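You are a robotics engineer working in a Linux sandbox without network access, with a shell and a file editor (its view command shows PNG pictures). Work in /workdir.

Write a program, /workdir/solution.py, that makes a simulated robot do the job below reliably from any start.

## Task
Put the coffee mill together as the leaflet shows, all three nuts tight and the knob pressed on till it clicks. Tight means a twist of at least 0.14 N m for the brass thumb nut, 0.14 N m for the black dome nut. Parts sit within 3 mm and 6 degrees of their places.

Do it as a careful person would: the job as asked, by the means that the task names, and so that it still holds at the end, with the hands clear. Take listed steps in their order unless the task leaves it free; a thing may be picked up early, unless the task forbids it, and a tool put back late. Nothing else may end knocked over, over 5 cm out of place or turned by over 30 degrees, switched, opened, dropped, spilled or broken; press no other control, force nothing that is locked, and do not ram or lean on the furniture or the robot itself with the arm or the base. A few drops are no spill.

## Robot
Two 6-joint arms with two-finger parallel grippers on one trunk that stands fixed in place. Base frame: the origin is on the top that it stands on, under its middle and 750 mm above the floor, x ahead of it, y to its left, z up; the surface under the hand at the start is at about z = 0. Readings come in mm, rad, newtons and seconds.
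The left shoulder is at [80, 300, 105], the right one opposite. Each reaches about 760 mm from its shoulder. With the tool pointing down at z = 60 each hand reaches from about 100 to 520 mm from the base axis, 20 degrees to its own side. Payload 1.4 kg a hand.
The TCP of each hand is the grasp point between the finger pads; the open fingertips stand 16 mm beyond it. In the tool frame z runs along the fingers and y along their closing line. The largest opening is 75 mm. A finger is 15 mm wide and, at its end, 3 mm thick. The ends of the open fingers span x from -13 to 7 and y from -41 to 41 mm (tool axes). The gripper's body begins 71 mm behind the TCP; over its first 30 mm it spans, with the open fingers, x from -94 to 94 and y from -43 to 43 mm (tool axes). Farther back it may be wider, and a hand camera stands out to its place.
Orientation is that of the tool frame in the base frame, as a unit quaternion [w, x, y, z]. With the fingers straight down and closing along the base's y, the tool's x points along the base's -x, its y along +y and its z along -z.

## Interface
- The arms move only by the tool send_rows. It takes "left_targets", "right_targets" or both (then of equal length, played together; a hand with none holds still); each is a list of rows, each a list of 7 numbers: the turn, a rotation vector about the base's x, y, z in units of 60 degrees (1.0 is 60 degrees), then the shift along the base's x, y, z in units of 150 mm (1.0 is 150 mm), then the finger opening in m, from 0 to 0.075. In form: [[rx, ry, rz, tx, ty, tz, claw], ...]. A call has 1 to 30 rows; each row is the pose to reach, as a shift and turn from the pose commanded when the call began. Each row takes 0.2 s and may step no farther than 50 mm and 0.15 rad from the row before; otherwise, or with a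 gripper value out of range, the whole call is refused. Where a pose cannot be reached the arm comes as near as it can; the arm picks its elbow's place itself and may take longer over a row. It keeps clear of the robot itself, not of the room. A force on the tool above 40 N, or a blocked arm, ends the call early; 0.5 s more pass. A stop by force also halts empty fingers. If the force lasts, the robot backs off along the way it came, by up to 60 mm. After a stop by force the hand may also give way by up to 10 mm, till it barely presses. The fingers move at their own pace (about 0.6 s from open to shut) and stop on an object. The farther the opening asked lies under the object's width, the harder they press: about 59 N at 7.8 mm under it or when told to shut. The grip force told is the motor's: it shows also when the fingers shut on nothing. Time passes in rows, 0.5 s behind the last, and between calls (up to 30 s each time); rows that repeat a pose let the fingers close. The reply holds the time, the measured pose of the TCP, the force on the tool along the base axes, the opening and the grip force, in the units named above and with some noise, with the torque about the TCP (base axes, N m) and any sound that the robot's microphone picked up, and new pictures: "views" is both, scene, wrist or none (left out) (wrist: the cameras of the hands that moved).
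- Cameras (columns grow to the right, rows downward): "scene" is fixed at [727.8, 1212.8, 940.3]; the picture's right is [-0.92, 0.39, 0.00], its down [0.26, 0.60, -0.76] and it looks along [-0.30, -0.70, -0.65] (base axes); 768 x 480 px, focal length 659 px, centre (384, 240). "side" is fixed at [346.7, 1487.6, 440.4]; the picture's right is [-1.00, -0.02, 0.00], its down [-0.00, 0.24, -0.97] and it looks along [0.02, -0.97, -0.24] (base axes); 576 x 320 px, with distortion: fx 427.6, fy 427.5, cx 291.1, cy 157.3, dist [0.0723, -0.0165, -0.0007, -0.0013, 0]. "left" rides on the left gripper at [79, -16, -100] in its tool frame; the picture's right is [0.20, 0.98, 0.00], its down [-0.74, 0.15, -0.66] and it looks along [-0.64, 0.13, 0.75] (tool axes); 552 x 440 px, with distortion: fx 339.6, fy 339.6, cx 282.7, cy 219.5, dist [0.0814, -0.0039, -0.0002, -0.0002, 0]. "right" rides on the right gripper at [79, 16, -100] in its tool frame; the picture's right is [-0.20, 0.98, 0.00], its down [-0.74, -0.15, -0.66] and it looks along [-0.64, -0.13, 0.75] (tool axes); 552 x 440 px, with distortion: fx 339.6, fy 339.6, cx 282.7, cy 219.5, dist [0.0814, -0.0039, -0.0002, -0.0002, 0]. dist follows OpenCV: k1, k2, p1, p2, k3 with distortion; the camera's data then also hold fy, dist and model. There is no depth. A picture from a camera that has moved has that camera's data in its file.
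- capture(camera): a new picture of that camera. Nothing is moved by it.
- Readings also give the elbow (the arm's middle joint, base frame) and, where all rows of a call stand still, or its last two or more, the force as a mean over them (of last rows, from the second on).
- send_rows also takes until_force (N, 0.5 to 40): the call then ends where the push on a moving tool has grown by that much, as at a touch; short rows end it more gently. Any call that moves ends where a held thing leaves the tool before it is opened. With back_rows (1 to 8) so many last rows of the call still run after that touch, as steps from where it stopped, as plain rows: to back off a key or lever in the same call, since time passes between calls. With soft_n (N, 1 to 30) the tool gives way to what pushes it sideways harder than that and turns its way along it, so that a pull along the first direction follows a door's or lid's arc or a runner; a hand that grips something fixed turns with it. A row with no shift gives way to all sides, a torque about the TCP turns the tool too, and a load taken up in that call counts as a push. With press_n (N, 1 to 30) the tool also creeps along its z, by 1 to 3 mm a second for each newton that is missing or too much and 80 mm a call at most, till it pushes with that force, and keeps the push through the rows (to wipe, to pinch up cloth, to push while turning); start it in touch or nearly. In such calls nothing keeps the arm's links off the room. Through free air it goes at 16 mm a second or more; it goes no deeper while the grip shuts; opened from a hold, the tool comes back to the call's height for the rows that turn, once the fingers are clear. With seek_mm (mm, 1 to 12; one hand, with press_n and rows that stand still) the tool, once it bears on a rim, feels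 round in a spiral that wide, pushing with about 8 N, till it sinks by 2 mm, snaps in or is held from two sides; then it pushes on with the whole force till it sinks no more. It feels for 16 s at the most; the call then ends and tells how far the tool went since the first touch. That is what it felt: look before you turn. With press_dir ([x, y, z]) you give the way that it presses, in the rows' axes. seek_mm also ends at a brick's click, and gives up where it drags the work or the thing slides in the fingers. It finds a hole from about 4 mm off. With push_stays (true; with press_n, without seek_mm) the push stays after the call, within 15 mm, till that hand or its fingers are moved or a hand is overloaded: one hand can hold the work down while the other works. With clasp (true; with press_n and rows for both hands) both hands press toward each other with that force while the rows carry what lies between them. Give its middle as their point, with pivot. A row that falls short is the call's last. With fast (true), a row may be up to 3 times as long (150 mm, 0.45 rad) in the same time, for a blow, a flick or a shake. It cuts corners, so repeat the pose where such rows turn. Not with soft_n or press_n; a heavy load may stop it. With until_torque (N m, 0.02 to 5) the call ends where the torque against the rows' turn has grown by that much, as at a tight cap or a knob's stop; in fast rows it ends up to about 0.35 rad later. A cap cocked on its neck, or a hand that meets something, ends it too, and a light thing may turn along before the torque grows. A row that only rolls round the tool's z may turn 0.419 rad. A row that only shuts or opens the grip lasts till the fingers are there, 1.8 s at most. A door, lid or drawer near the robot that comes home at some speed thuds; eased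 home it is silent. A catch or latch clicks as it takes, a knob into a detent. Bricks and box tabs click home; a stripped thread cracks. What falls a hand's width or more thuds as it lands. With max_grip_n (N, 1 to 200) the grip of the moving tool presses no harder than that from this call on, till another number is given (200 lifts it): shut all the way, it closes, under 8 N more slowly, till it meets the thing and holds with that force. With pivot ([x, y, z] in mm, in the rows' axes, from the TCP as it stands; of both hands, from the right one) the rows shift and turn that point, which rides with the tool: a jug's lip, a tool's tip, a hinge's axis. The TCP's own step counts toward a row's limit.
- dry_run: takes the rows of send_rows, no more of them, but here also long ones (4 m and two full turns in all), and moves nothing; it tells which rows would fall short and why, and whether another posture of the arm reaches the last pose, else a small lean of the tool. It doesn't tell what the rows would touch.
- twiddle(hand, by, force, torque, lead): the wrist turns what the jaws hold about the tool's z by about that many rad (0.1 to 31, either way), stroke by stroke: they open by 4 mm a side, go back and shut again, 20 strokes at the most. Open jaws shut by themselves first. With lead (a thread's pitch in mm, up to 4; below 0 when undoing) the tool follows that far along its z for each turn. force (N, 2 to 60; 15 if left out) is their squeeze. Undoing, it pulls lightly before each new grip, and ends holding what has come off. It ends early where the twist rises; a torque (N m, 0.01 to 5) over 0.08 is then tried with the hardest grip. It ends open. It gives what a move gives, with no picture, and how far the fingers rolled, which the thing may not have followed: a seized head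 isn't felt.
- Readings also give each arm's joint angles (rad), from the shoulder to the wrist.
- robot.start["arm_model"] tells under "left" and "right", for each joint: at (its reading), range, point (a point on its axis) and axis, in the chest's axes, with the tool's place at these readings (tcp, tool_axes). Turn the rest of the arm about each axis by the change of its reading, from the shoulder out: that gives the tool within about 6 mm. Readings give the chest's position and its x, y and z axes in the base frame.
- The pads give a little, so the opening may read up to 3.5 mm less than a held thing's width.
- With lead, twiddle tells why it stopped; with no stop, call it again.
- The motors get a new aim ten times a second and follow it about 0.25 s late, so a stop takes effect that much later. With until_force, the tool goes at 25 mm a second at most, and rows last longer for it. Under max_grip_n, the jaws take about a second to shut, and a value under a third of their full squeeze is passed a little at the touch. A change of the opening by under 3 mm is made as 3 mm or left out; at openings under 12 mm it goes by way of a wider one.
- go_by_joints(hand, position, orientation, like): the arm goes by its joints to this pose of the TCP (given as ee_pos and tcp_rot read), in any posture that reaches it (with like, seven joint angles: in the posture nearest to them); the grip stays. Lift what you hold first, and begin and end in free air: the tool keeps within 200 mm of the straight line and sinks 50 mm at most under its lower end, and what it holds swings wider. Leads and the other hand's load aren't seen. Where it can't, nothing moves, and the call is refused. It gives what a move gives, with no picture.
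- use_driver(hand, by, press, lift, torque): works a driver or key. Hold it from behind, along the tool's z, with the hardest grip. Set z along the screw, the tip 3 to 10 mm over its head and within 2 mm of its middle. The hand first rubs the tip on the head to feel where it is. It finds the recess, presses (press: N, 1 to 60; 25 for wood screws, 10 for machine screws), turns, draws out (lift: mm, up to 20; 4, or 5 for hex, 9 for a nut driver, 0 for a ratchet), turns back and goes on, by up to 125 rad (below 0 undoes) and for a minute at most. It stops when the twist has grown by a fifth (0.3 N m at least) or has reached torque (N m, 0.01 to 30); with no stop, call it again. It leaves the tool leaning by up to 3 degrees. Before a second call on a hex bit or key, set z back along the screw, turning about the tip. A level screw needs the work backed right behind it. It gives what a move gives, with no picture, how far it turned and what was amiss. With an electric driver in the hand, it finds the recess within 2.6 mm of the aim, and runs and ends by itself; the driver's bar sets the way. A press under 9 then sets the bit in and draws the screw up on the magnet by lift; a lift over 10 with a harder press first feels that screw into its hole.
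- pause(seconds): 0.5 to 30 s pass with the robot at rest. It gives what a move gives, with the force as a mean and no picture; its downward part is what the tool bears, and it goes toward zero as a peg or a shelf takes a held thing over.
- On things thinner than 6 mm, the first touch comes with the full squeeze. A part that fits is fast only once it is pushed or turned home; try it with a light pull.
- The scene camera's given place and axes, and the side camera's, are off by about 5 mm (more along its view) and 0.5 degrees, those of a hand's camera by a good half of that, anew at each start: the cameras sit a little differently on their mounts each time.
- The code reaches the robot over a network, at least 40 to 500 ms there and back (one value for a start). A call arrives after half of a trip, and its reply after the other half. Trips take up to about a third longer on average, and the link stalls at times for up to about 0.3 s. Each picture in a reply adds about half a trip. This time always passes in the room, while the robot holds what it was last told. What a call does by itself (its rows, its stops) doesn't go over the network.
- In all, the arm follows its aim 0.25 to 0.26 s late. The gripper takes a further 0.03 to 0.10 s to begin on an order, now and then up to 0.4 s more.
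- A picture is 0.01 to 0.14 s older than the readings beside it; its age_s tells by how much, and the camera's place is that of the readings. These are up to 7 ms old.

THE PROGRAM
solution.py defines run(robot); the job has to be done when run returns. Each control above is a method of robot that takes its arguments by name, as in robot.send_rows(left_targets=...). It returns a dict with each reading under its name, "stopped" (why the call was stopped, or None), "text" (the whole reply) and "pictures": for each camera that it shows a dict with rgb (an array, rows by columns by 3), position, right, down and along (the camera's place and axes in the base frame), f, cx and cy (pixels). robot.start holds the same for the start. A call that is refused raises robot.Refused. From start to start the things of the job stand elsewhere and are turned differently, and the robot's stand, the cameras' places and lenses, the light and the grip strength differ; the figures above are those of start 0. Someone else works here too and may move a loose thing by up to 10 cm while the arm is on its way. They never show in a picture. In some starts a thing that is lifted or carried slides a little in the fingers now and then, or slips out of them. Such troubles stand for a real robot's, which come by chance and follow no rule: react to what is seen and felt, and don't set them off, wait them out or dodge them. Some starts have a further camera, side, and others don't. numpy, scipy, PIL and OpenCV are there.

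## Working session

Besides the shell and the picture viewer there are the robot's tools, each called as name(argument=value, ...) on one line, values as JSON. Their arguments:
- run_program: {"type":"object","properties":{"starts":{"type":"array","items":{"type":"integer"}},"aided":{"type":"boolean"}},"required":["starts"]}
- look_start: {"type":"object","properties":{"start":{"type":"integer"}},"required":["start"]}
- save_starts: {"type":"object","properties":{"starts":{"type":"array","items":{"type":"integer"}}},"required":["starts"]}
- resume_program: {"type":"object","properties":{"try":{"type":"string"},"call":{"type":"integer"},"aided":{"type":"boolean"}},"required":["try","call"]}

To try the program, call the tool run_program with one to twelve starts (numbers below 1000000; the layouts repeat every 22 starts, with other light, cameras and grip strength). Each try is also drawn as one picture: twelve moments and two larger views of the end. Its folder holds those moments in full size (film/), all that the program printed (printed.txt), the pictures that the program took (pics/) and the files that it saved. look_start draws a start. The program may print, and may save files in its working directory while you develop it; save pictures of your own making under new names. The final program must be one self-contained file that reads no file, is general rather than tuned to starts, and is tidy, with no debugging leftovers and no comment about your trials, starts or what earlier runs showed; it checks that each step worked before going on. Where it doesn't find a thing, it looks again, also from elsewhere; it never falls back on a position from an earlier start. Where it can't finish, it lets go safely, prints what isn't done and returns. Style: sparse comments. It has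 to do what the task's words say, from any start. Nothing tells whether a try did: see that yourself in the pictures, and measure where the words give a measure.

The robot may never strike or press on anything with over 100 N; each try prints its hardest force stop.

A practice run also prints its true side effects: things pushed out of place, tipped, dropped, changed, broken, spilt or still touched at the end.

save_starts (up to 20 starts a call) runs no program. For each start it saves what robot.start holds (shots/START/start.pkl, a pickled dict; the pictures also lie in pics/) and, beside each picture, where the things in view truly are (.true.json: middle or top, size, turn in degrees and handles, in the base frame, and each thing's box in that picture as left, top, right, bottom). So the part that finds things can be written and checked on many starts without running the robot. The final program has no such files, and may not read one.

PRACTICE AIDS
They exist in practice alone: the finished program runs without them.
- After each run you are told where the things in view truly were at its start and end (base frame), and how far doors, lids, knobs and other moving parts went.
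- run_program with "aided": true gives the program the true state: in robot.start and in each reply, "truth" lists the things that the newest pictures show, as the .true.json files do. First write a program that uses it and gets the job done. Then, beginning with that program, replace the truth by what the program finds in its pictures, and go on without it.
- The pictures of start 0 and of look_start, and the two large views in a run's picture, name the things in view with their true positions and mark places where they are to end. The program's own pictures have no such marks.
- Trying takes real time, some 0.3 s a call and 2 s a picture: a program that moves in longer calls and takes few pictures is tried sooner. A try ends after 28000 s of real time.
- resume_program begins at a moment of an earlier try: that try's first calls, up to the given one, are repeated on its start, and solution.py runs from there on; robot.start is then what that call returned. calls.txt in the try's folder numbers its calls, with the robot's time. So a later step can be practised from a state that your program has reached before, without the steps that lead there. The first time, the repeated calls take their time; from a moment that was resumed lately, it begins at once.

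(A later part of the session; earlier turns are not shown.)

```bash
cd /workdir && cat dev/H.py dev/F0.py dev/x10.py dev/O.py dev/p1.py dev/p4.py dev/ed.py dev/lg.sh dev/tb.sh dev/build.py; ls runs | tail -15; ls start0/pics
```

```text
# ================= dev harness
import pickle, time, os, builtins, sys
np.set_printoptions(precision=2, suppress=True, linewidth=220)
_log = open('log.txt', 'w')
def P_(*a): builtins.print(*a, file=_log, flush=True)
TRUE = {'coffee mill body':'body','grounds drawer':'drawer','ring burr':'ring','burr spindle':'spindle','copper hopper':'hopper','hopper lid':'lid','grind wheel':'wheel','steel crank':'crank','brass thumb nut':'nut','black dome nut':'dome','crank knob':'knob','leaflet':'easel','spindle block':'block'}
class Proxy:
    def __init__(s, robot, n=0): s._r=robot; s.start=robot.start; s.Refused=robot.Refused; s.n=n; s.truth=robot.start.get('truth'); s.t0=time.time(); s.last=None
    def __getattr__(s, k):
        f=getattr(s._r,k)
        def g(**kw):
            r=f(**kw); s.n+=1
            if r.get('truth'): s.truth=r['truth']
            if k not in('capture','dry_run'):
                s.last=r; h='right' if 'right_targets' in kw and 'left_targets' not in kw else kw.get('hand','left')
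                extra=[l for l in r['text'].split('\n') if l!=r['stopped'] and not l.startswith(('stops so far','time_s','left_','right_','chest','left joints','right joints')) and l]
                if VERBOSE or extra or r['stopped']: P_('  #%d %s t%.0f n%d'%(s.n,k[:4],r.get('time_s',0),len(kw.get(h+'_targets',[]))),h[0],r.get(h+'_ee_pos'),'F',r.get(h+'_mean force',r.get(h+'_force')),'T',r.get(h+'_torque'),'w',r.get(h+'_width'),r.get(h+'_grip_force'),r['stopped'] or '',*extra)
            return r
        return g
VERBOSE=False
def f6(d): return np.asarray(d)*[1,1,1,57.3,57.3,57.3]
def draw_(pic, items, name):
    im=(255*(pic.rgb[:,:,::-1]/255.)**.7).astype('uint8'); im=cv2.resize(im,None,fx=2,fy=2,interpolation=cv2.INTER_CUBIC)
    for uv,c in items:
        for u,v in (uv+.5)*2-.5: cv2.circle(im,(int(round(u)),int(round(v))),0,c,-1)
    if pic.size[0]==552: im=im[::-1,::-1]
    os.makedirs('o',exist_ok=True); cv2.imwrite('o/%s.jpg'%name,im,[1,90])
LAST=[None]
locate0=locate
def locate(*a):
    LAST[0]=f=locate0(*a);return f
measure0=World.measure
def measure(self,pic,camera,thing,arm=None,*a,**k):
    if not hasattr(pic,'n'): pic.n=self.robot.n; pic.items=[]
    before=inv(camera().T)@thing.T; W0=thing.node.T; f=measure0(self,pic,camera,thing,arm,*a,**k); T=inv(camera().T)@thing.T
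    o=Outline(pic,thing.solid,T,self.screens(camera().T,arm,thing),1500)
    if len(o.P): pic.items.append((o.place(T)[0],(0,0,255) if f else (255,0,255))); draw_(pic,pic.items,'%04d'%pic.n)
    if f: P_('   see#%d'%pic.n,thing.name,'s%.2f p%.2f'%(f.score,f.part),'inn',f6(twist(before,f.T)).round(1),'MOVED' if f.moved else '')
    elif LAST[0]: P_('   see#%d'%pic.n,thing.name,'FAILED %.2f p%.2f'%(LAST[0].score,o.shown/o.whole),f6(twist(before,LAST[0].T)).round(1))
    return f
World.measure=measure
def bbox_mid(t): return apply(t.T,t.solid.middle)
def versus(w,*names):
    for n in names:
        t=w[n]; c=[x for x in w.robot.truth or [] if TRUE.get(x['name'])==n.split()[0]]
        if c:
            x=min(c,key=lambda x:norm(x['centre']-bbox_mid(t))); P_('   truth',n,x['centre'],x['yaw'],x['tilt'],x['foot_top_z'],'est-true',(bbox_mid(t)-x['centre']).round(1),'yaw %.1f tilt %.1f'%(yaw_of(t.T)/DEG,tilt_of(t.T)/DEG))
def true_pose(x,solid):
    R=rz(x['yaw']*DEG)
    if TRUE[x['name']]=='knob' and x['tilt']>45: R=R@rx(KNOB_SIGN*x['tilt']*DEG) if KNOB_AXIS=='x' else R@ry(KNOB_SIGN*x['tilt']*DEG)
    T=pose(x['centre']-R@solid.middle,R)
    if x['tilt']<5 and x['foot_top_z'][0]<1: T[2,3]=0
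    return T
KNOB_SIGN=1;KNOB_AXIS='y'
def seed(w,layout):
    sys.path.insert(0,'/workdir/dev'); import layouts; k=1
    for x in layouts.LAY[layout]:
        n=TRUE.get(x['name'])
        if n=='nut': n='nut %d'%k; k+=1
        if n: w[n].put(true_pose(x,w[n].solid),spread((1,1,.1),(.1,.1,1)))
    T=w['spindle'].T; w['block'].put(flat(T[0,3],T[1,3],yaw_of(T)),spread((1,1,.1),(.1,.1,1))); w['spindle'].put(pose((0,0,14)),spread((.4,.4,.1),(.5,.5,3)),w['block'],spread((.4,.4,.1),(.5,.5,3)))
def ck(w,name,job=None):
    S=dict(n=w.robot.n,cov=w.belief.cov,nodes=[(n.T,n.total) for n in w.belief.nodes],fixed=list(w.fixed),
      things={k:(t.parent and t.parent.name,t.known,t.done,t.slack) for k,t in w.things.items()},
      arms=[(a.q,a.aim,a.bias,a.visited,a.opening,a.held and a.held.name,(a.held_width,a.load)) for a in w.arms])
    pickle.dump(S,open('ck_%s.pkl'%name,'wb'));save_arm(); P_('== CK',name,'call',w.robot.n,'real %.0f'%(time.time()-w.robot.t0))
def restore(robot,path):
    S=pickle.load(open(path,'rb')); r=Proxy(robot,S['n']); st=pickle.load(open(os.path.dirname(path)+'/start.pkl','rb')); pickle.dump(st,open('start.pkl','wb'))
    r.start=st; w=World(r); w.belief.cov=S['cov']
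    for n,(T,x) in zip(w.belief.nodes,S['nodes']): n.T,n.total=T,x
    by={**w.things,'left':w.left,'right':w.right,None:None}
    for k,(p,kn,d,sl) in S['things'].items(): t=w[k]; t.parent,t.known,t.done,t.slack=by[p],kn,d,sl
    for a,(q,aim,b,v,o,h,g) in zip(w.arms,S['arms']):
        if 'left_ee_pos' in robot.start: a.read(robot.start)
        else: a.width=max(o,20)
        a.q,a.aim,a.bias,a.visited,a.opening,a.held,(a.held_width,a.load)=q,aim,b,v,o,by[h],g
    return w
def fresh(robot):
    pickle.dump(robot.start,open('start.pkl','wb')); return World(Proxy(robot))

ARM=[]
send0=Arm.send
def send(self,aims,*a,**k):
    q0,a0=self.q,self.aim;ok=send0(self,aims,*a,**k);ARM.append((self.robot.n,self.name,q0,a0,np.array(aims),self.q,ok,self.held and self.held.name,self.force,k));return ok
Arm.send=send
def save_arm(): pickle.dump(ARM,open('arm.pkl','wb'))
def layout_of(robot):
    sys.path.insert(0,'/workdir/dev'); import layouts
    b=[x for x in robot.start['truth'] if x['name']=='coffee mill body'][0]
    return min(range(22),key=lambda k:min(norm(np.subtract(x['centre'],b['centre'])) for x in layouts.LAY[k] if x['name']==b['name']))
# ---- stub finder (truth) and tracing
def tr(cls,name,show=lambda s,r,*a,**k:''):
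    f=getattr(cls,name)
    def g(s,*a,**k):
        r=f(s,*a,**k)
        try: x=show(s,r,*a,**k)
        except Exception as e: x='?'+repr(e)
        if x is not None: P_(' ',name,x)
        return r
    setattr(cls,name,g)
def pol(w,T): d=T[:3,3]-w.left.base[:3,3];return '%d/%d/%d'%(math.hypot(*d[:2]),bearing(d)/DEG,yaw_of(T)/DEG)
def mv(m): return m and '%s %s w%.0f lean%.0f q%s'%(m.thing.name,m.arm.name,m.hold.width,math.acos(-m.G[2,2])/DEG,m.arm.solve(m.thing.T@m.G,0))
tr(Planner,'to_seat',lambda s,r,t:mv(r) or 'none '+t.name)
tr(Planner,'to_spot',lambda s,r,t,*a:r and mv(r)+' to '+pol(s.world,r.goal)+' tilt%d'%(tilt_of(r.goal)/DEG) or 'none '+t.name)
tr(Planner,'choose_site',lambda s,r:(r,pol(s.world,s.world['body'].T),pol(s.world,s.site)))
tr(Job,'take',lambda s,r,m:(r,m.thing.name,m.arm.width,'level %.1f/%.1f'%(min(apply(inv(m.hold.frame)@inv(m.thing.T)@m.arm.T,[(-5.4,0,TIP),(5.9,0,TIP)])[:,2]),m.hold.level),'call',s.world.robot.n,'t',s.world.robot.last['time_s'],versus(s.world,m.thing.name)))
tr(Planner,'raking',lambda s,r,t,*a:r and (t.name,pol(s.world,t.T),r[1],'lean',math.acos(-r[2][2,2])/DEG,r[2][:3,3],r[3]))
tr(Job,'put',lambda s,r,m:(m.thing.name,f6(twist(m.goal,m.thing.T)).round(1),versus(s.world,m.thing.name)))
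tr(Job,'seated',lambda s,r,a,t,*k:(r,t.name,t.node.T[:3,3]-SEATS[t.name].place,'tilt %.1f'%(tilt_of(t.node.T)/DEG),versus(s.world,t.name)))
tr(Fitting,'sink',lambda s,r,h:'%.1f %s F%s'%(h,f6(s.offset()).round(1),s.arm.force))
tr(Fitting,'peck',lambda s,r,g:(g,r,f6(s.offset()).round(1)))
tr(Fitting,'press',lambda s,r:(s.snapped(),f6(s.offset()).round(1)))
tr(Turning,'stroke',lambda s,r,a,b,f,*k,**kk:'%d>%d at %d f%s %s tq %.2f w%.1f'%(a/DEG,b/DEG,s.at/DEG,f,r,s.arm.torque[2],s.arm.width))
tr(Fitting,'rub',lambda s,r,g,*a:(g,r,f6(s.offset()).round(1)))
tr(Turning,'tighten',lambda s,r:(r,s.thing.name,s.arm.name,s.G[2,2]))
def truth_of(w,t,m):
    c=[x for x in w.robot.truth or [] if TRUE.get(x['name'])==t.kind];x=min(c,key=lambda x:norm(x['centre']-m),default=None)
    return x and ((m-x['centre']).round(0),x['yaw'],x['tilt'])
tr(Finder,'note',lambda s,r,t,f,c:(t.name,'worth %.2f'%f.worth,t.middle.round(0),'yaw %.0f tilt %.0f'%(yaw_of(t.T)/DEG,tilt_of(t.T)/DEG),truth_of(s.world,t,t.middle)))
tr(Finder,'inspect',lambda s,r,t,p,*a:None if t.known else ('NOTHING',t.name,p.round(0),truth_of(s.world,t,p),s.world.robot.n))
tr(Finder,'turn',lambda s,r,t,a:a)
tr(Finder,'recognise',lambda s,r,a,t,*k:None if t.known else (t.name,r and round(r.worth,2),s.world.robot.n))
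tr(Finder,'face',lambda s,r,t:('yaw %.0f'%(yaw_of(t.T)/DEG),truth_of(s.world,t,t.middle)))
tr(Finder,'in_seat',lambda s,r,t,st:r and (t.name,t.node.T[:3,3]-st.place,yaw_of(t.node.T)/DEG) or None)
tr(Finder,'follow_up',lambda s,r,v,n:(n,[t.name for t in s.lost()],s.world.robot.n,'real %.0f'%(time.time()-s.world.robot.t0)))
tr(Job,'point_crank',lambda s,r:s.crank_error()/DEG)
tr(Job,'free_crank',lambda s,r,*a:s.crank_error()/DEG)
tr(Thing,'lose',lambda s,r,p:('LOST',s.name,p.round(0)))
def ck(w,name,job):
    S=dict(n=w.robot.n,cov=w.belief.cov,nodes=[(n.T,n.total) for n in w.belief.nodes],site=job.planner.site,table=w.table,fast={k:(t.fast,t.hint) for k,t in w.things.items()},
      things={k:(t.parent and t.parent.name,t.known,t.done,t.slack) for k,t in w.things.items()},
      arms=[(a.q,a.aim,a.bias,a.visited,a.opening,a.held and a.held.name,(a.held_width,a.load)) for a in w.arms])
    pickle.dump(S,open('ck_%s.pkl'%name.replace(' ',''),'wb'));save_arm(); P_('== CK',name,'call',w.robot.n,'t',w.robot.last['time_s'],'real %.0f'%(time.time()-w.robot.t0))
def make_job(robot,path=None):
    if path:
        w=restore(robot,path);S=pickle.load(open(path,'rb'));job=Job.__new__(Job);job.world=w;job.planner=Planner(w);job.finder=Finder(w);job.planner.site,w.table=S['site'],S['table'];job.undo={};job.troubles=job.pointings=0;job.surveyed=True;w.wake=lambda a:None
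        for k,(f,h) in S.get('fast',{}).items(): w[k].fast,w[k].hint=f,h
    else:
        pickle.dump(robot.start,open('start.pkl','wb'));job=Job(Proxy(robot))
    return job
advance0=Job.advance
def advance(s):
    w=s.world
    if not hasattr(s,'ck0'): s.ck0=1;ck(w,'survey',s)
    n=next((n for n in ('body',*SEATS) if not w[n].done),'end');r=advance0(s);ck(w,n,s);return r
Job.advance=advance
def attempt(s,action):
    import traceback
    try: action();return True
    except (Stuck,s.world.robot.Refused) as e:
        P_('!! TROUBLE',repr(e),'call',s.world.robot.n,' '.join(f.name for f in traceback.extract_tb(e.__traceback__) if f.name not in('g','attempt')));print(e);return False
Job.attempt=attempt
def run(robot):
    job=make_job(robot,globals().get('RESUME'))
    try: job.run()
    finally: save_arm()
    P_('crank error',job.crank_error()/DEG);print('t',job.world.robot.last['time_s'])
from S import *
os.makedirs('/tmp/off',exist_ok=True);os.chdir('/tmp/off')
exec(open('/workdir/dev/H.py').read())
P_=print
class Fake:
    Refused=Exception
    def __init__(s,start): s.start=start
    def dry_run(s,**k): return {'text':''}
def off(path):
    path='/workdir/runs/'+path
    st=pickle.load(open(os.path.dirname(path)+'/start.pkl','rb'));return restore(Fake(st),path)
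def offj(path):
    w=off(path);S=pickle.load(open('/workdir/runs/'+path,'rb'));P=Planner(w);P.site,w.table=S['site'],S['table']
    for k,(f,h) in S.get('fast',{}).items(): w[k].fast,w[k].hint=f,h
    return w,P
def why(w,P,t):
    import collections
    for arm in w.arms:
        way=[t.T,lifted(t.T,P.rise(t))];cost=P.ease(arm,t,[way])[0];C=collections.Counter()
        for g in np.flatnonzero(np.isfinite(cost)):
            G,op=P.tools[t.kind][g],P.holds[t.kind][g].opening
            path=[arm.solve(T@G,.03) for T in [way[0],lifted(way[0],15),way[1]]]
            if any(q is None for q in path): C['ik']+=1;continue
            base=w.room(arm,path,op,None,[],-2,True)
            each={n:w.room(arm,path,op,None,[(o.solid,o.T)],-2,True) for n,o in w.things.items() if o.known and o is not t}
            n=min(each,key=each.get)
            C[('base',int(base//5*5)) if base<.5 else (n,int(each[n]//5*5)) if each[n]<.5 else 'self' if w.room(arm,path[:2],op,None,[(t.solid,way[0])],-2,True)<-.5 else 'ok']+=1
        print(arm.name,np.isfinite(cost).sum(),dict(C))
from O import *
def world(k):
    st=pickle.load(open('/workdir/shots/%d/start.pkl'%k,'rb'));w=World(Proxy(Fake(st)));seed(w,k)
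    if not w['easel'].known: w['easel'].put(flat(561,344,-PI/2),ON_TABLE)
    for a in w.arms: a.q=a.aim=a.rest
    for t in w.things.values():
        if not t.known: t.put(flat(200,100),ON_TABLE)
    K=w['knob'];m=K.middle;R=rz(yaw_of(K.T) if 0 else np.random.default_rng(k).uniform(-3,3))@ry(80.4*DEG);T=pose(m-R@K.solid.middle,R);T[2,3]-=apply(T,K.solid.hull)[:,2].min();K.put(T,ON_TABLE)
    return w
def pol(w,T): d=T[:3,3]-w.left.base[:3,3];return '%d/%d/%d'%(math.hypot(*d[:2]),bearing(d)/DEG,yaw_of(T)/DEG)
if __name__=='__main__':
  for k in map(int,sys.argv[1:]):
    w=world(k);P=Planner(w);w.mark_table();t0=time.time();out=[]
    def shift(m): m.thing.put(m.goal,ON_TABLE);out.append('[%s %s>%s%s]'%(m.arm.name[0],m.thing.name,pol(w,m.goal),'L'*(tilt_of(m.goal)>.3)))
    try:
        was=pol(w,w['body'].T);mv=P.choose_site();out.append('site %s>%s t%.0f'%(was,pol(w,P.site) if mv else '',time.time()-t0))
        for t,b,_ in list(P.in_the_way(P.site[None],np.array([mv]))):
            if b[0]:
                m=P.to_spot(t)
                if m: shift(m)
                else: out.append('NOCLEAR '+t.name)
        if mv:
            m=P.to_site(P.site)
            if not m: out.append('NOWAY')
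            w['body'].put(P.site,ON_TABLE)
        w['body'].done=True
        for n in SEATS:
            t=w[n]
            if not t.known: continue
            for i in range(4):
                m=P.to_seat(t)
                if m: break
                r=P.to_spot(t) or P.to_clear(t)
                if not r: break
                shift(r)
            if m: out.append('%s:%s%d'%(n[:2],m.arm.name[0],math.acos(-m.G[2,2])/DEG))
            else: out.append('FAIL '+n)
            t.put(m.goal if m and n!='crank' else pose(SEATS[n].place) if n!='spindle' else pose(SEATS[n].place),ON_TABLE,w[SEATS[n].parent]);t.done=True
            if n=='spindle': t.node.T=pose(SEATS[n].place)
            if t.kind in('nut','dome'): p=P.turning(t,P.site,P.mill(P.site)+[(x.solid,x.T) for x in P.loose()]);out.append('(%s%d)'%(p[1].name[0],(p[3][0]-p[3][1])/DEG) if p else 'NOTURN')
    except Stuck as e: out.append(str(e))
    print(k,*out,'t%.0f'%(time.time()-t0),flush=True)
from O import *
for s in (270,273):
    w,P=offj('031_start%d/ck_wheel.pkl'%s);t=w['crank'];print(s,t.T[:3,3],yaw_of(t.T)/DEG);why(w,P,t)
w,P=offj('031_start267/ck_dome.pkl');t=w['knob']
def sub(f,a,b):
    f='/workdir/'+f;s=open(f).read(); assert s.count(a)==1,(f,a,s.count(a)); open(f,'w').write(s.replace(a,b))
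def between(f,a,b,new):
    f='/workdir/'+f;s=open(f).read(); i=s.index(a); j=s.index(b,i) if b else len(s); open(f,'w').write(s[:i]+new+s[j:])
#!/bin/bash
# lg.sh run start n [all]
f=runs/$(printf %03d $1)_start$2/log.txt
if [ -n "$4" ]; then sed '/^Traceback/,$d' $f; else sed '/^Traceback/,$d' $f | grep -v "^   see.* s0"; fi | cut -c1-200 | tail -${3:-20}
sed -n '/^Traceback/,$p' $f | grep -E "^  File|Stuck|Error|Slipped" | sed -E 's/.*in //' | grep -v "^g$" | tr '\n' ' '; echo
#!/bin/bash
# tb.sh run start n-th-trouble lines-before
f=runs/$(printf %03d $1)_start$2/log.txt
grep -v "^   see.* s0" $f | sed -E 's/ *stops so far.*//; s/the commanded pose is now the measured one//; s/np.float64//g; s/approached as far as the arm can: //' | grep -vE "^  #.* w [0-9.]+ [0-9.]+ *$" | awk -v n=$3 '{print} /^!! TROUBLE/{k++; if(k==n) exit}' | tail -${4:-8} | cut -c1-${5:-250}
import glob,sys
def source(extra=''):
    return ''.join(open(f).read() for f in sorted(glob.glob('/workdir/src/*.py')))+extra
if __name__=='__main__':
    open('/workdir/solution.py','w').write(source(''.join(open(f).read() for f in sys.argv[1:])))
030_start281
030_start283
030_start285
031_start266
031_start267
031_start269
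031_start270
031_start272
031_start273
031_start276
031_start278
031_start281
031_start283
031_start285
031_start286
000_left.json
000_left.png
000_right.json
000_right.png
000_scene.json
000_scene.png
000_side.json
000_side.png
```

View /workdir/start0/pics/000_scene.png

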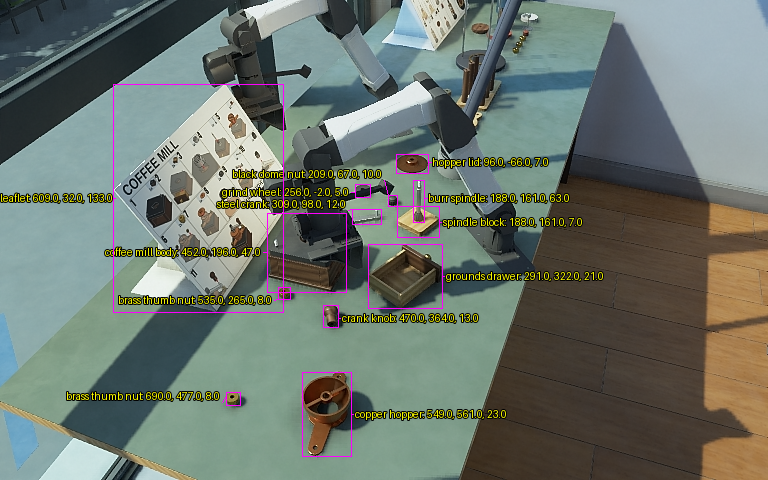

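```bash
cd /workdir && cat src/30_vision.py src/40_belief.py; ls runs/031_start272 runs/031_start272/film; cat dev/layouts.py | cut -c1-200 | head -30
```

```text
# ---------------------------------------------------------------- pictures

FAINT = 0.018
TINT_SPREAD = vec(0.025, 0.13, 0.25)


class Picture:
    def __init__(self, data):
        self.rgb = np.ascontiguousarray(data["rgb"])
        self.size = self.rgb.shape[1::-1]
        self.focal = vec(data["f"], data.get("fy", data["f"]))
        self.centre = vec(data["cx"], data["cy"])
        self.dist = np.array(data.get("dist", np.zeros(5)), float)
        u, _, v = np.linalg.svd(np.array([data["right"], data["down"], data["along"]], float).T)
        self.given = pose(data["position"], u @ v)

    @property
    @functools.lru_cache(1)
    def tone(self):
        return cv2.GaussianBlur(np.log(self.rgb.astype(np.float32) + 24), (0, 0), 0.6)

    @property
    @functools.lru_cache(1)
    def tints(self):
        """How green, warm and bright each pixel is."""
        r, g, b = np.moveaxis(self.tone, 2, 0)
        return np.dstack([g - (r + b) / 2, r - b, (r + g + b) / 3]) / TINT_SPREAD.astype(np.float32)

    def project(self, P):
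        x = P[..., :2] / np.maximum(P[..., 2:], 1.0)
        r2 = np.minimum(np.sum(x * x, -1, keepdims=True), 2.0)
        return x * (1 + r2 * (self.dist[0] + r2 * self.dist[1])) * self.focal + self.centre

    def rays(self, uv):
        x = y = (np.asarray(uv, float) - self.centre) / self.focal
        for _ in range(4):
            r2 = np.sum(x * x, -1, keepdims=True)
            x = y / (1 + r2 * (self.dist[0] + r2 * self.dist[1]))
        return unit(np.concatenate([x, np.ones_like(x[..., :1])], -1))

    def within(self, uv, margin=3):
        return np.all((uv > margin) & (uv < np.array(self.size) - 1 - margin), -1)

    def sample(self, image, uv):
        grid = uv.reshape(len(uv), -1, 2).astype(np.float32)
        out = cv2.remap(image, grid, None, cv2.INTER_LINEAR, borderMode=cv2.BORDER_REPLICATE)
        return out.reshape(uv.shape[:-1] + image.shape[2:])

    @functools.lru_cache(1)
    def edges(self):
        """For each of 12 directions, how clearly each pixel is on an edge of that direction (0 to 127)."""
        gx, gy = (cv2.Sobel(self.tone, -1, i, 1 - i, scale=1 / 8) for i in (1, 0))
        xx, yy, xy = (cv2.GaussianBlur((a * b).mean(2), (0, 0), 0.6) for a, b in ((gx, gx), (gy, gy), (gx, gy)))
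        power, angle = np.hypot(xx - yy, 2 * xy), 0.5 * np.arctan2(2 * xy, xx - yy)
        crest = np.minimum(power / (cv2.dilate(power, np.ones((3, 3))) + 1e-9), 1)
        strength = 127 * power / (power + FAINT ** 2) * crest
        return [np.rint(strength * np.exp(-(wrap(angle - k * PI / 12, PI) / 0.27) ** 2)).astype(np.uint8)
                for k in range(12)]

    @functools.lru_cache(5)
    def edge_maps(self, slack):
        """For each direction, how much nearer a pixel is to an edge of that direction than to others."""
        disc = cv2.getStructuringElement(cv2.MORPH_ELLIPSE, (2 * slack + 1,) * 2)
        near = np.array([cv2.GaussianBlur(cv2.dilate(m, disc), (0, 0), 0.4 + 0.5 * slack) for m in self.edges()])
        return near.view(np.int8) - np.rint(0.8 * near.mean(0)).astype(np.int8)


class Outline:
    """The visible edge points of a solid that lies at pose T in a picture's camera axes."""

    def __init__(self, pic, solid, T, screens=(), most=500):
        k, rim = solid.outline(inv(T)[:3, 3])
        self.pic, self.P, self.T = pic, solid.P[k], solid.T[k]
        uv, _, scale = self.place(T)
        weight = solid.length[k] * scale * np.where(rim, 1.0, 0.6)
        self.whole = weight.sum()
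        C = apply(T, self.P)
        keep = np.flatnonzero(pic.within(uv) & (C[:, 2] > 20) & (scale > 0.15 * pic.focal[0] / C[:, 2]))
        for other, at, grow in screens:
            back = inv(at)
            keep = keep[~other.hides(apply(back, C[keep]), back[:3, 3], grow)]
        skip = max(1, -(-len(keep) // most))
        keep = keep[::skip]
        self.index, self.P, self.T, self.weight = k[keep], self.P[keep], self.T[keep], weight[keep] * skip
        self.shown = self.weight.sum()

    def place(self, T):
        C = apply(T, self.P)
        uv = self.pic.project(C)
        along = (self.pic.project(C + 0.1 * self.T @ T[:3, :3].T) - uv) * 10
        return uv, unit(along)[:, ::-1] * [1, -1], np.linalg.norm(along, axis=1)

    def slide(self, T, reach, slack):
        """How well the outline meets edges for every shift of up to `reach` pixels."""
        uv, normal, _ = self.place(T)
        maps = self.pic.edge_maps(slack)
        bins = np.round(np.arctan2(normal[:, 1], normal[:, 0]) * 12 / PI).astype(int) % 12
        n, (w, h) = 2 * reach + 1, self.pic.size
        score = np.zeros((n, n), np.float32)
        for (u, v), b, weight in zip(np.round(uv).astype(int) - reach, bins, self.weight):
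            u0, v0, u1, v1 = max(u, 0), max(v, 0), min(u + n, w), min(v + n, h)
            if u1 > u0 and v1 > v0:
                score[v0 - v:v1 - v, u0 - u:u1 - u] += maps[b, v0:v1, u0:u1] * np.float32(weight)
        return score / max(127 * self.shown, 1e-6)

    def edges_near(self, uv, normal, reach):
        """Offsets and strengths of the edges that cross each point's normal."""
        s = np.arange(-reach - 1, reach + 1.01, 0.5)
        side = normal[:, ::-1] * [1, -1]
        lines = [self.pic.sample(self.pic.tone, (uv + side * t)[:, None] + normal[:, None] * s[:, None])
                 for t in (-1.5, 0, 1.5)]
        line = sum(lines) / 3
        g = np.sqrt(np.mean((line[:, 2:] - line[:, :-2]) ** 2, 2))
        askew = np.sqrt(np.mean((lines[2] - lines[0]) ** 2, 2))[:, 2:-2] / 3
        a, b, c = g[:, :-2], g[:, 1:-1], g[:, 2:]
        peak = (b >= a) & (b > c)
        offset = s[2:-2] + 0.25 * (a - c) / np.minimum(a - 2 * b + c, -1e-9) * peak
        return offset, peak * b ** 2 / (b ** 2 + FAINT ** 2) * np.exp(-(askew / (0.45 * b + 0.004)) ** 2)

    def equations(self, T, width):
        """Jacobian, offsets and weights of the points against their best edges."""
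        uv, normal, _ = self.place(T)
        offset, strength = self.edges_near(uv, normal, math.ceil(2.5 * width))
        liking = strength * np.exp(-0.5 * (offset / width) ** 2)
        best = liking.argmax(1)[:, None]
        offset, liking = (np.take_along_axis(a, best, 1)[:, 0] for a in (offset, liking))
        C = apply(T, self.P)
        g = np.stack([np.sum((self.pic.project(C + 0.05 * a) - uv) * normal, 1) * 20 for a in T[:3, :3].T], 1)
        return np.hstack([g, np.cross(self.P, g)]), offset, liking


class Fit:
    """A solid's pose in camera axes, refined on the edges from a start pose under a prior."""

    def __init__(self, pic, solid, start, prior, cov, screens=(), widths=(4, 2.5, 1.5, 1.0)):
        self.solid, self.focal = solid, pic.focal[0]
        self.T, self.score, self.shown, self.part, self.info = start, 0.0, 0.0, 0.0, np.zeros((6, 6))
        self.surprise = 0.0
        stiff = np.linalg.inv(cov)
        for n, width in enumerate(widths):
            if n % 2 == 0:
                self.outline = line = Outline(pic, solid, self.T, screens)
                if len(line.P) < 6:
                    return
            for _ in range(3):
                J, offset, liking = line.equations(self.T, width)
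                w = line.weight * liking / (liking + 0.15) / (12 * (0.4 * width) ** 2)
                self.info, pull = J.T @ (J * w[:, None]), J.T @ (w * offset)
                d = np.linalg.solve(self.info + stiff, pull + stiff @ twist(self.T, prior))
                self.T, self.pull = step(self.T, d), pull - self.info @ d
        self.score = float(line.weight @ liking / line.shown)
        self.shown, self.part = line.shown, min(1.0, line.shown / line.whole)
        d = twist(prior, self.T)
        self.surprise = float(d @ stiff @ d)

    def blunted(self):
        """The fit's information and pull, allowing for the flaws of model and lens."""
        centre, shape = self.outline.P.mean(0), np.cov(self.outline.P.T)
        middle = apply(self.T, centre)
        far, ray, rough = norm(middle), self.T[:3, :3].T @ unit(middle), self.solid.rough
        sizes, axes = np.linalg.eigh(np.trace(shape) * np.eye(3) - shape)
        sizes = 2 * np.sqrt(np.abs(sizes)) + 1
        flaws = 0.002 + (0.15 + 0.2 * far / self.focal) / sizes * np.sqrt(sizes[1] / sizes) + rough / 4 * DEG
        cov = spread(0.08 + 0.25 * far / self.focal + rough, 0)
        cov[:3, :3] += np.outer(ray, ray) * (far * flaws[1]) ** 2
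        cov[3:, 3:] = axes * flaws ** 2 @ axes.T
        cov = about(centre, cov)
        cov[5, 5] += 1e3 * (self.solid.turns == 0)
        soften = np.linalg.inv(np.eye(6) + self.info @ cov)
        info = soften @ self.info
        return (info + info.T) / 2, soften @ self.pull


def peaks(score, count, apart=3):
    top = score >= cv2.dilate(score, np.ones((2 * apart + 1,) * 2))
    v, u = np.nonzero(top)
    order = np.argsort(-score[v, u])[:count]
    return [(score[v[i], u[i]], vec(u[i], v[i]) - len(score) // 2) for i in order]


def locate(pic, solid, T, cov, screens, rng):
    """The best fit of a solid that is expected at T, with this covariance; None where it is out of sight."""
    middle = apply(T, solid.middle)
    if middle[2] < 20:
        return None
    screens = [(other, at, grow) for other, at, grow in screens if overlaps(solid, T, other, at)]
    line = Outline(pic, solid, T, screens, 200)
    if len(line.P) < 8 or line.shown < 0.12 * line.whole:
        return None
    P = line.P[::max(1, len(line.P) // 20)]
    uv = pic.project(apply(T, P))
    J = np.stack([(pic.project(apply(step(T, 1e-3 * a), P)) - uv) * 1e3 for a in np.eye(6)], 2)
    H = J.mean(0)
    S = H @ cov @ H.T + np.eye(2)
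    gain = cov @ H.T @ np.linalg.inv(S)
    rest = cov - gain @ H @ cov
    blur = math.sqrt(np.einsum("nij,jk,nik->", J, rest, J) / len(P))
    reach = min(70, math.ceil(3 * math.sqrt(np.linalg.eigvalsh(S)[1])))
    values, axes = np.linalg.eigh(rest)
    starts = []
    for k in range(min(24, 1 + int(max(blur - 2, 0) ** 2))):
        d = axes @ (np.sqrt(np.maximum(values, 0)) * rng.normal(size=6)) * (k > 0)
        line = Outline(pic, solid, step(T, d), screens, 150) if k else line
        for score, shift in peaks(line.slide(step(T, d), reach, 1 if blur < 1.5 else 2), 3):
            starts.append((score - 0.006 * shift @ np.linalg.solve(S, shift), step(T, d + gain @ shift)))
    starts.sort(key=lambda s: -s[0])
    starts = [T] + [start for score, start in starts[:4] if score > 0.7 * starts[0][0]]
    widths = (4, 2.5, 1.5, 1.0) if blur > 1.5 else (2.5, 1.5, 1.2, 1.0)
    fits = [f for f in (Fit(pic, solid, start, T, cov, screens, widths) for start in starts) if f.shown]
    return max(fits, key=lambda f: f.score - 0.004 * f.surprise, default=None)


def overlaps(solid, T, other, at):
    a, b = apply(T, solid.middle), apply(at, other.middle)
    if norm(b) - other.radius > norm(a) + solid.radius:
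        return False
    span = sum(math.asin(min(1, r / norm(c))) if r < norm(c) else PI for r, c in ((solid.radius, a), (other.radius, b)))
    return math.acos(min(1, max(-1, unit(a) @ unit(b)))) < span


# ---------------------------------------------------------------- what is believed, and how surely

NODES = 44


def surprise(cov, miss, info, pull):
    """How unlikely a measurement is that misses a pose of this covariance by a twist."""
    g = pull + info @ miss
    return float(g @ np.linalg.pinv(info + info @ cov @ info, 1e-12, True) @ g)


class Uncertain:
    """A pose together with how it depends on the errors of all nodes."""

    def __init__(self, T, J=None):
        self.T, self.J = T, np.zeros((6, 6 * NODES)) if J is None else J

    def __matmul__(self, other):
        if isinstance(other, Uncertain):
            return Uncertain(self.T @ other.T, adjoint(inv(other.T)) @ self.J + other.J)
        return Uncertain(self.T @ other, adjoint(inv(other)) @ self.J)

    def inverse(self):
        return Uncertain(inv(self.T), -adjoint(self.T) @ self.J)


class Node:
    def __init__(self, index):
        self.at, self.T, self.total = slice(6 * index, 6 * index + 6), np.eye(4), np.zeros(6)

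    def value(self):
        U = Uncertain(self.T)
        U.J[:, self.at] = np.eye(6)
        return U


class Belief:
    """A Kalman filter over poses: the links of both arms, the cameras and all things."""

    def __init__(self):
        self.nodes, self.cov = [], np.zeros((6 * NODES, 6 * NODES))

    def add(self, cov, T=None):
        node = Node(len(self.nodes))
        self.nodes.append(node)
        self.reset(node, node.T if T is None else T, cov)
        return node

    def reset(self, node, T, cov):
        self.assign(node, Uncertain(T))
        self.loosen(node, cov)

    def assign(self, node, U):
        rows = U.J @ self.cov
        node.T, self.cov[node.at], self.cov[:, node.at] = U.T, rows, rows.T
        self.cov[node.at, node.at] = rows @ U.J.T

    def loosen(self, node, cov):
        self.cov[node.at, node.at] += cov

    def fade(self, node, keep, cov):
        U = node.value()
        self.assign(node, Uncertain(step(np.eye(4), keep * twist(np.eye(4), node.T)), keep * U.J))
        self.loosen(node, (1 - keep ** 2) * cov)

    def spread(self, U):
        return U.J @ self.cov @ U.J.T

    def update(self, U, T, info, pull=0.0):
        """Take in that U was measured as T, with this information matrix."""
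        across = self.cov @ U.J.T
        gain = across @ np.linalg.inv(np.eye(6) + info @ U.J @ across)
        change = gain @ (pull + info @ twist(U.T, T))
        self.cov -= gain @ info @ across.T
        self.cov = (self.cov + self.cov.T) / 2
        for node in self.nodes:
            node.T, node.total = step(node.T, change[node.at]), node.total + change[node.at]

    def tell(self, U, T, mm, deg):
        self.update(U, T, np.diag(1 / np.diag(spread(mm, deg))))


runs/031_start272:
arm.pkl
calls.txt
ck_body.pkl
ck_crank.pkl
ck_dome.pkl
ck_drawer.pkl
ck_end.pkl
ck_hopper.pkl
ck_knob.pkl
ck_lid.pkl
ck_nut1.pkl
ck_nut2.pkl
ck_ring.pkl
ck_spindle.pkl
ck_survey.pkl
ck_wheel.pkl
film
film.png
log.txt
o
pics
printed.txt
solution.py
start.pkl

runs/031_start272/film:
00_0s.png
01_57s.png
02_173s.png
03_253s.png
04_354s.png
05_529s.png
06_724s.png
07_1108s.png
08_1298s.png
09_1520s.png
10_1874s.png
11_2111s.png
import json,glob,pickle,numpy as np,cv2
L={}
for s in range(40):
    for t in json.load(open(f'/workdir/shots/{s}/pics/000_scene.true.json'))['things']:
        L.setdefault(s%22,{})[(t['name'],tuple(t['centre']))]=t
LAY={k:list(v.values()) for k,v in L.items()}
if __name__=='__main__':
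    ims=[]
    S=0.27
    for k in range(22):
        im=np.full((290,380,3),255,np.uint8)
        P=lambda x,y:(int((900-y)*S),int((850-x)*S))
        for b in((60,300),(60,-300)):
            cv2.circle(im,P(*b),int(45*S),(0,0,0),-1);cv2.circle(im,P(*b),int(480*S),(200,200,200),1)
        cv2.circle(im,P(0,0),int(45*S),(120,60,60),-1)
        ab={'coffee mill body':'B','grounds drawer':'D','burr spindle':'S','copper hopper':'H','hopper lid':'L','grind wheel':'W','steel crank':'C','brass thumb nut':'t','black dome nut':'d','crank kn
        for t in LAY[k]:
            c=np.array(t['centre'][:2]);a=np.radians(t['yaw']);R=np.array([[np.cos(a),-np.sin(a)],[np.sin(a),np.cos(a)]])
            pts=np.array([P(*(c+R@(np.array(t['size'][:2])*u/2))) for u in([1,1],[1,-1],[-1,-1],[-1,1])])
            cv2.polylines(im,[pts],True,(0,0,200) if t['name'] in ab else (150,150,0),1)
            if t['name'] in('coffee mill body','grounds drawer'): cv2.line(im,P(*c),P(*(c+R@[0,-90])),(0,150,0),1)
            if t['name'] in ab: cv2.putText(im,ab[t['name']],tuple(np.array(P(*c))+[3,-3]),0,0.45,(200,0,0),1)
        cv2.putText(im,str(k),(5,20),0,0.7,(0,0,0),2);cv2.rectangle(im,(0,0),(379,289),(0,0,0))
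        ims.append(im)
    ims+= [ims[0]*0]*2
    cv2.imwrite('view/a.png',np.vstack([np.hstack(ims[i:i+4]) for i in range(0,24,4)]))
```

```bash
cd /workdir && for d in runs/028_* runs/029_* runs/031_*; do grep -H -E "Slipped|left the tool|thud" $d/log.txt | sed -E 's/ *stops so far.*//' | cut -c1-230 | head -4; done; echo; for s in 272 276 286 269 278 283; do echo $s; grep -E "stroke|tighten" runs/031_start$s/log.txt | awk '/tighten/{printf "| %s %s %s\n",$2,$3,$4; next}{printf "%s%s ", substr($NF,2), ($6=="False"?"!":"")}' ; done
```

```text
runs/028_start220/log.txt:  #91 send t181 n30 l [-33.4, 186.9, 74.8] F [0.6, 0.8, -0.5] T [-0.01, -0.01, -0.04] w 0.0 39.7 stopped in row 4 (left hand): the held thing left the tool; the commanded pose is now the measured one
runs/028_start220/log.txt:!! TROUBLE Slipped('the ring slipped out of the fingers') call 92 work advance advance fit insert lower travel follow play <genexpr> send send
runs/028_start220/log.txt:  #452 send t1004 n14 l [233.2, 26.1, 177.5] F [0.0, 0.8, -0.3] T [0.04, 0.02, -0.03] w 0.0 45.2 stopped in row 4 (left hand): the held thing left the tool; the commanded pose is now the measured one
runs/028_start220/log.txt:!! TROUBLE Slipped('the wheel slipped out of the fingers') call 453 work advance advance fit insert lower travel follow play <genexpr> send send
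runs/028_start222/log.txt:  #49 send t103 n25 l [261.7, 474.6, 147.6] F [-1.1, 0.4, 0.7] T [-0.02, 0.03, 0.0] w 0.0 46.1 stopped in row 5 (left hand): the held thing left the tool; the commanded pose is now the measured one
runs/028_start222/log.txt:!! TROUBLE Slipped('the drawer slipped out of the fingers') call 50 work advance advance fit_drawer insert lower travel follow play <genexpr> send send
runs/028_start222/log.txt:  #530 send t953 n30 l [308.2, -7.6, 250.1] F [-0.6, -1.2, -0.1] T [0.03, 0.0, -0.04] w 0.0 46.0 stopped in row 22 (left hand): the held thing left the tool; the commanded pose is now the measured one hea
runs/028_start222/log.txt:!! TROUBLE Slipped('the wheel slipped out of the fingers') call 531 work advance advance fit insert lower travel follow play <genexpr> send send
runs/028_start228/log.txt:!! TROUBLE Slipped('the nut 1 slipped out of the fingers') call 210 work advance advance fit_nut enter jaws send send
runs/028_start228/log.txt:  #1090 send t1848 n18 r [87.0, -122.1, 134.9] F [0.4, -1.3, -1.1] T [0.01, -0.01, 0.04] w 0.0 46.3 stopped in row 16 (right hand): the held thing left the tool; the commanded pose is now the measured one
runs/028_start228/log.txt:!! TROUBLE Slipped('the knob slipped out of the fingers') call 1091 recover put_back put travel follow play <genexpr> send send
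runs/028_start228/log.txt:!! TROUBLE Slipped('the knob slipped out of the fingers') call 1095 work advance advance fit_knob insert fetch take grasp travel park travel follow play <genexpr> send send
runs/028_start229/log.txt:  #173 send t328 n28 l [539.4, 154.5, 170.6] F [0.5, 0.3, 0.3] T [0.01, 0.02, 0.0] w 0.0 40.5 stopped in row 14 (left hand): the held thing left the tool; the commanded pose is now the measured one
runs/028_start232/log.txt:  #244 send t446 n30 l [238.1, 631.9, 193.5] F [0.4, -0.9, -2.8] T [0.08, -0.04, -0.06] w 0.0 37.5 stopped in row 4 (left hand): the held thing left the tool; the commanded pose is now the measured one
runs/028_start232/log.txt:!! TROUBLE Slipped('the drawer slipped out of the fingers') call 245 work advance advance fit_drawer insert lower travel follow play <genexpr> send send
runs/028_start233/log.txt:!! TROUBLE Slipped('the hopper slipped out of the fingers') call 157 work advance advance fit insert fetch rearrange shift take grasp jaws send send
runs/028_start236/log.txt:  #221 send t388 n13 l [443.4, 220.8, 98.6] F [8.3, -2.3, 2.4] T [0.07, 0.02, 0.02] w 0.0 4.4 stopped in row 3 (left hand): the held thing left the tool; the commanded pose is now the measured one
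runs/031_start266/log.txt:  #207 send t520 n16 l [559.8, 495.3, 160.1] F [0.1, -1.2, -0.2] T [0.01, 0.0, -0.02] w 0.0 46.4 stopped in row 5 (left hand): the held thing left the tool; the commanded pose is now the measured one
runs/031_start267/log.txt:  #362 send t936 n13 l [-103.5, 77.8, 54.2] F [4.4, 2.1, -2.4] T [-0.01, 0.08, -0.1] w 0.0 43.8 stopped in row 6 (left hand): the held thing left the tool; the commanded pose is now the measured one
runs/031_start267/log.txt:!! TROUBLE Slipped('the lid slipped out of the fingers') call 363 work advance advance fit insert fetch take line follow play <genexpr> send send
runs/031_start270/log.txt:  #318 send t759 n13 l [390.0, 27.3, 100.8] F [0.7, 0.5, -0.9] T [0.01, -0.06, 0.01] w 0.0 8.0 stopped in row 3 (left hand): the held thing left the tool; the commanded pose is now the measured one
runs/031_start270/log.txt:  #500 send t1187 n10 l [377.6, -100.1, 52.7] F [0.2, 0.2, 0.6] T [0.02, 0.02, -0.01] w 0.0 45.8 stopped in row 6 (left hand): the held thing left the tool; the commanded pose is now the measured one
runs/031_start270/log.txt:!! TROUBLE Slipped('the wheel slipped out of the fingers') call 501 work advance advance fit insert fetch take line follow play <genexpr> send send
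runs/031_start272/log.txt:  #114 send t342 n6 l [396.8, 194.2, 64.0] F [-0.8, 0.0, 0.4] T [0.0, 0.01, -0.03] w 0.0 45.5 stopped in row 3 (left hand): the held thing left the tool; the commanded pose is now the measured one
runs/031_start272/log.txt:  #303 send t655 n6 l [469.5, 567.6, 77.3] F [0.5, -0.5, 0.8] T [-0.01, -0.01, -0.01] w 0.0 46.2 stopped in row 4 (left hand): the held thing left the tool; the commanded pose is now the measured one
runs/031_start272/log.txt:!! TROUBLE Slipped('the hopper slipped out of the fingers') call 304 work advance advance fit insert fetch rearrange shift put line follow play <genexpr> send send
runs/031_start272/log.txt:  #804 send t1711 n13 l [313.9, 349.0, 172.5] F [1.45, -0.16, 0.72] T [-0.03, -0.01, 0.03] w 20.6 11.2 stopped in row 13 (left hand): the held thing left the tool; the commanded pose is now the measured o
runs/031_start273/log.txt:  #369 send t821 n11 l [375.8, 29.0, 99.1] F [0.4, 0.3, 0.1] T [-0.01, -0.1, 0.05] w 0.0 15.6 stopped in row 4 (left hand): the held thing left the tool; the commanded pose is now the measured one
runs/031_start283/log.txt:  #231 send t530 n12 l [457.2, 248.1, 152.7] F [-0.2, 1.0, -0.3] T [0.0, -0.01, 0.0] w 0.0 36.3 stopped in row 6 (left hand): the held thing left the tool; the commanded pose is now the measured one heard
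runs/031_start283/log.txt:!! TROUBLE Slipped('the nut 1 slipped out of the fingers') call 232 work advance advance fit_nut insert lower travel follow play <genexpr> send send

272
21.2 21.2 21.0 19.9 20.6 21.0 21.2 21.0 19.9 20.6 21.0 21.2 19.9! 19.7! 19.3! 19.3! | (True, 'nut 1',
21.4 20.2 21.2 21.0 20.2 21.2 20.2 21.0 21.0 19.9 21.2 20.2 21.0 21.0 19.9 21.2 20.2 21.0 19.9! 20.8! 20.4! 19.7! | (True, 'nut 2',
22.9 20.4 22.9! 22.5! 22.1! 22.1! | (True, 'dome', 'left',
23.3 22.7 20.4! 22.1! 22.1! 22.3! | (True, 'dome', 'left',
22.7 21.4 20.4 20.4 20.4 20.4 20.4 20.2 20.2 20.2 20.2 20.2 20.2 19.9 20.2 20.2 20.2 20.2 19.3! 20.6! 19.9! | (True, 'dome', 'left',
276
20.1 21.2 20.1 21.2 20.1 21.2 20.2 21.2 20.2 21.2 20.2 21.2 20.1 21.2 20.1 21.2 20.2 21.2 20.2 21.2 20.1 21.4 20.2 21.2 20.1 21.2 20.2 21.2 20.2 21.2 20.2 21.2 20.7! 19.6! 19.6! 19.4! | (True, 'nut 1',
21.2 20.1 21.2 20.1 21.2 20.1 21.2 20.1 21.2 20.1 20.1! 19.4! 20.6! 20.2! | (True, 'nut 2',
21.2 21.6 21.4 21.4 20.1 20.2 20.2 20.1 20.2 20.2 20.2 20.2 20.2 20.2 20.2 20.2 20.2 20.1 20.2 19.6! 19.4! 19.4! | (True, 'dome', 'left',
19.7 20.4 286
21.4 20.7 20.0 20.0 21.0 21.3 20.0 21.0 21.1 20.1 20.9 21.2 20.1 20.8 21.2 20.3 20.8 21.3 20.1 20.8 20.8 19.8! 20.6! 19.8! 19.3! | (True, 'nut 1',
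21.2 21.2 21.2 21.4 21.0 21.0 20.1 20.0 20.0 20.0 20.0 20.0 20.0! 20.7! 19.9! 19.5! | (True, 'nut 2',
21.0 20.2 20.5 21.3 21.1 20.1 20.8 21.4 21.2 20.2 20.7 21.4 20.2 20.6 21.2 21.1 20.4 20.3 20.9 21.2 19.3! 19.4! 19.3! | (True, 'dome', 'left',
19.8 269
21.3 20.0 21.4 20.2 21.3 20.1 21.4 20.0 21.3 20.1 21.2 20.1 21.1 20.0! 20.4! 19.5! 19.4! | (True, 'nut 1',
20.0 21.3 20.1 21.1 19.9 21.3 20.2 21.2 20.1 21.2 20.9 20.0 21.1 19.9 21.2 19.8 21.1 19.8 20.5 20.3! 19.5! 19.3! 19.2! | (True, 'nut 2',
21.2 20.2 20.2 20.2 20.0 20.0 20.1 20.0 20.1 20.1 20.1 20.1 20.1 20.2 20.1 20.2 20.1 20.1! 19.5 19.4! 20.7! 19.5! | (True, 'dome', 'left',
19.8 278
21.3 20.0 21.3 20.8 20.5 21.3 20.0 21.3 20.0 21.1 20.8 20.0 21.3 20.0! 20.8! 20.3! 19.5! | (True, 'nut 1',
21.3 21.3 20.0 21.3 21.1 20.3 21.3 20.0 21.3 20.8 20.8 21.3 20.0 21.1 21.1 20.0 21.3 20.0 20.3! 19.8! 19.5! 19.5! | (True, 'nut 2',
20.8 20.3 20.0 20.3! 19.8! 19.5 19.8 20.3 20.8 19.8 19.5 20.3 20.8 20.0 19.8 20.5 20.8 19.5 19.5! 19.5! 19.5! | (True, 'dome', 'left',
283
5.4 5.4 5.4 5.4 5.4 5.4 5.4 5.4 5.4 5.4 5.4 5.4 5.4 5.4 5.4 5.4 5.4 5.4 5.4 5.1 5.1 5.1 5.1 5.1 5.1 5.1 5.1 5.1 5.1 5.1 5.1 5.1 5.1 5.1 5.1 5.1 5.1 5.1 | (False, 'nut 1',
21.1 21.3 21.3 21.3 21.3 21.3 21.3 21.3 21.3 21.3 21.3 21.3 21.3 21.3 21.3 21.1 20.0! 20.0! 19.4! 19.4! | (True, 'nut 1',
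21.3 20.2 21.1 21.3 20.5 20.0 21.1 21.3 20.2 20.8 21.3 20.5 20.0 21.1 20.0! 20.2! 19.4! 19.2! | (True, 'nut 2',
20.8 20.2 21.3 20.5! 20.8 19.7! 20.0! 21.1 19.7! 20.5 20.0 20.8 19.7 20.5 20.5 19.7 20.8 19.7 20.5 20.5 19.7 20.8 19.7! 20.8 19.4! | (False, 'dome', 'left',
20.8 20.0 20.2 21.3! 19.4! 20.8! 20.8! | (True, 'dome', 'left',
21.1 21.1 
```

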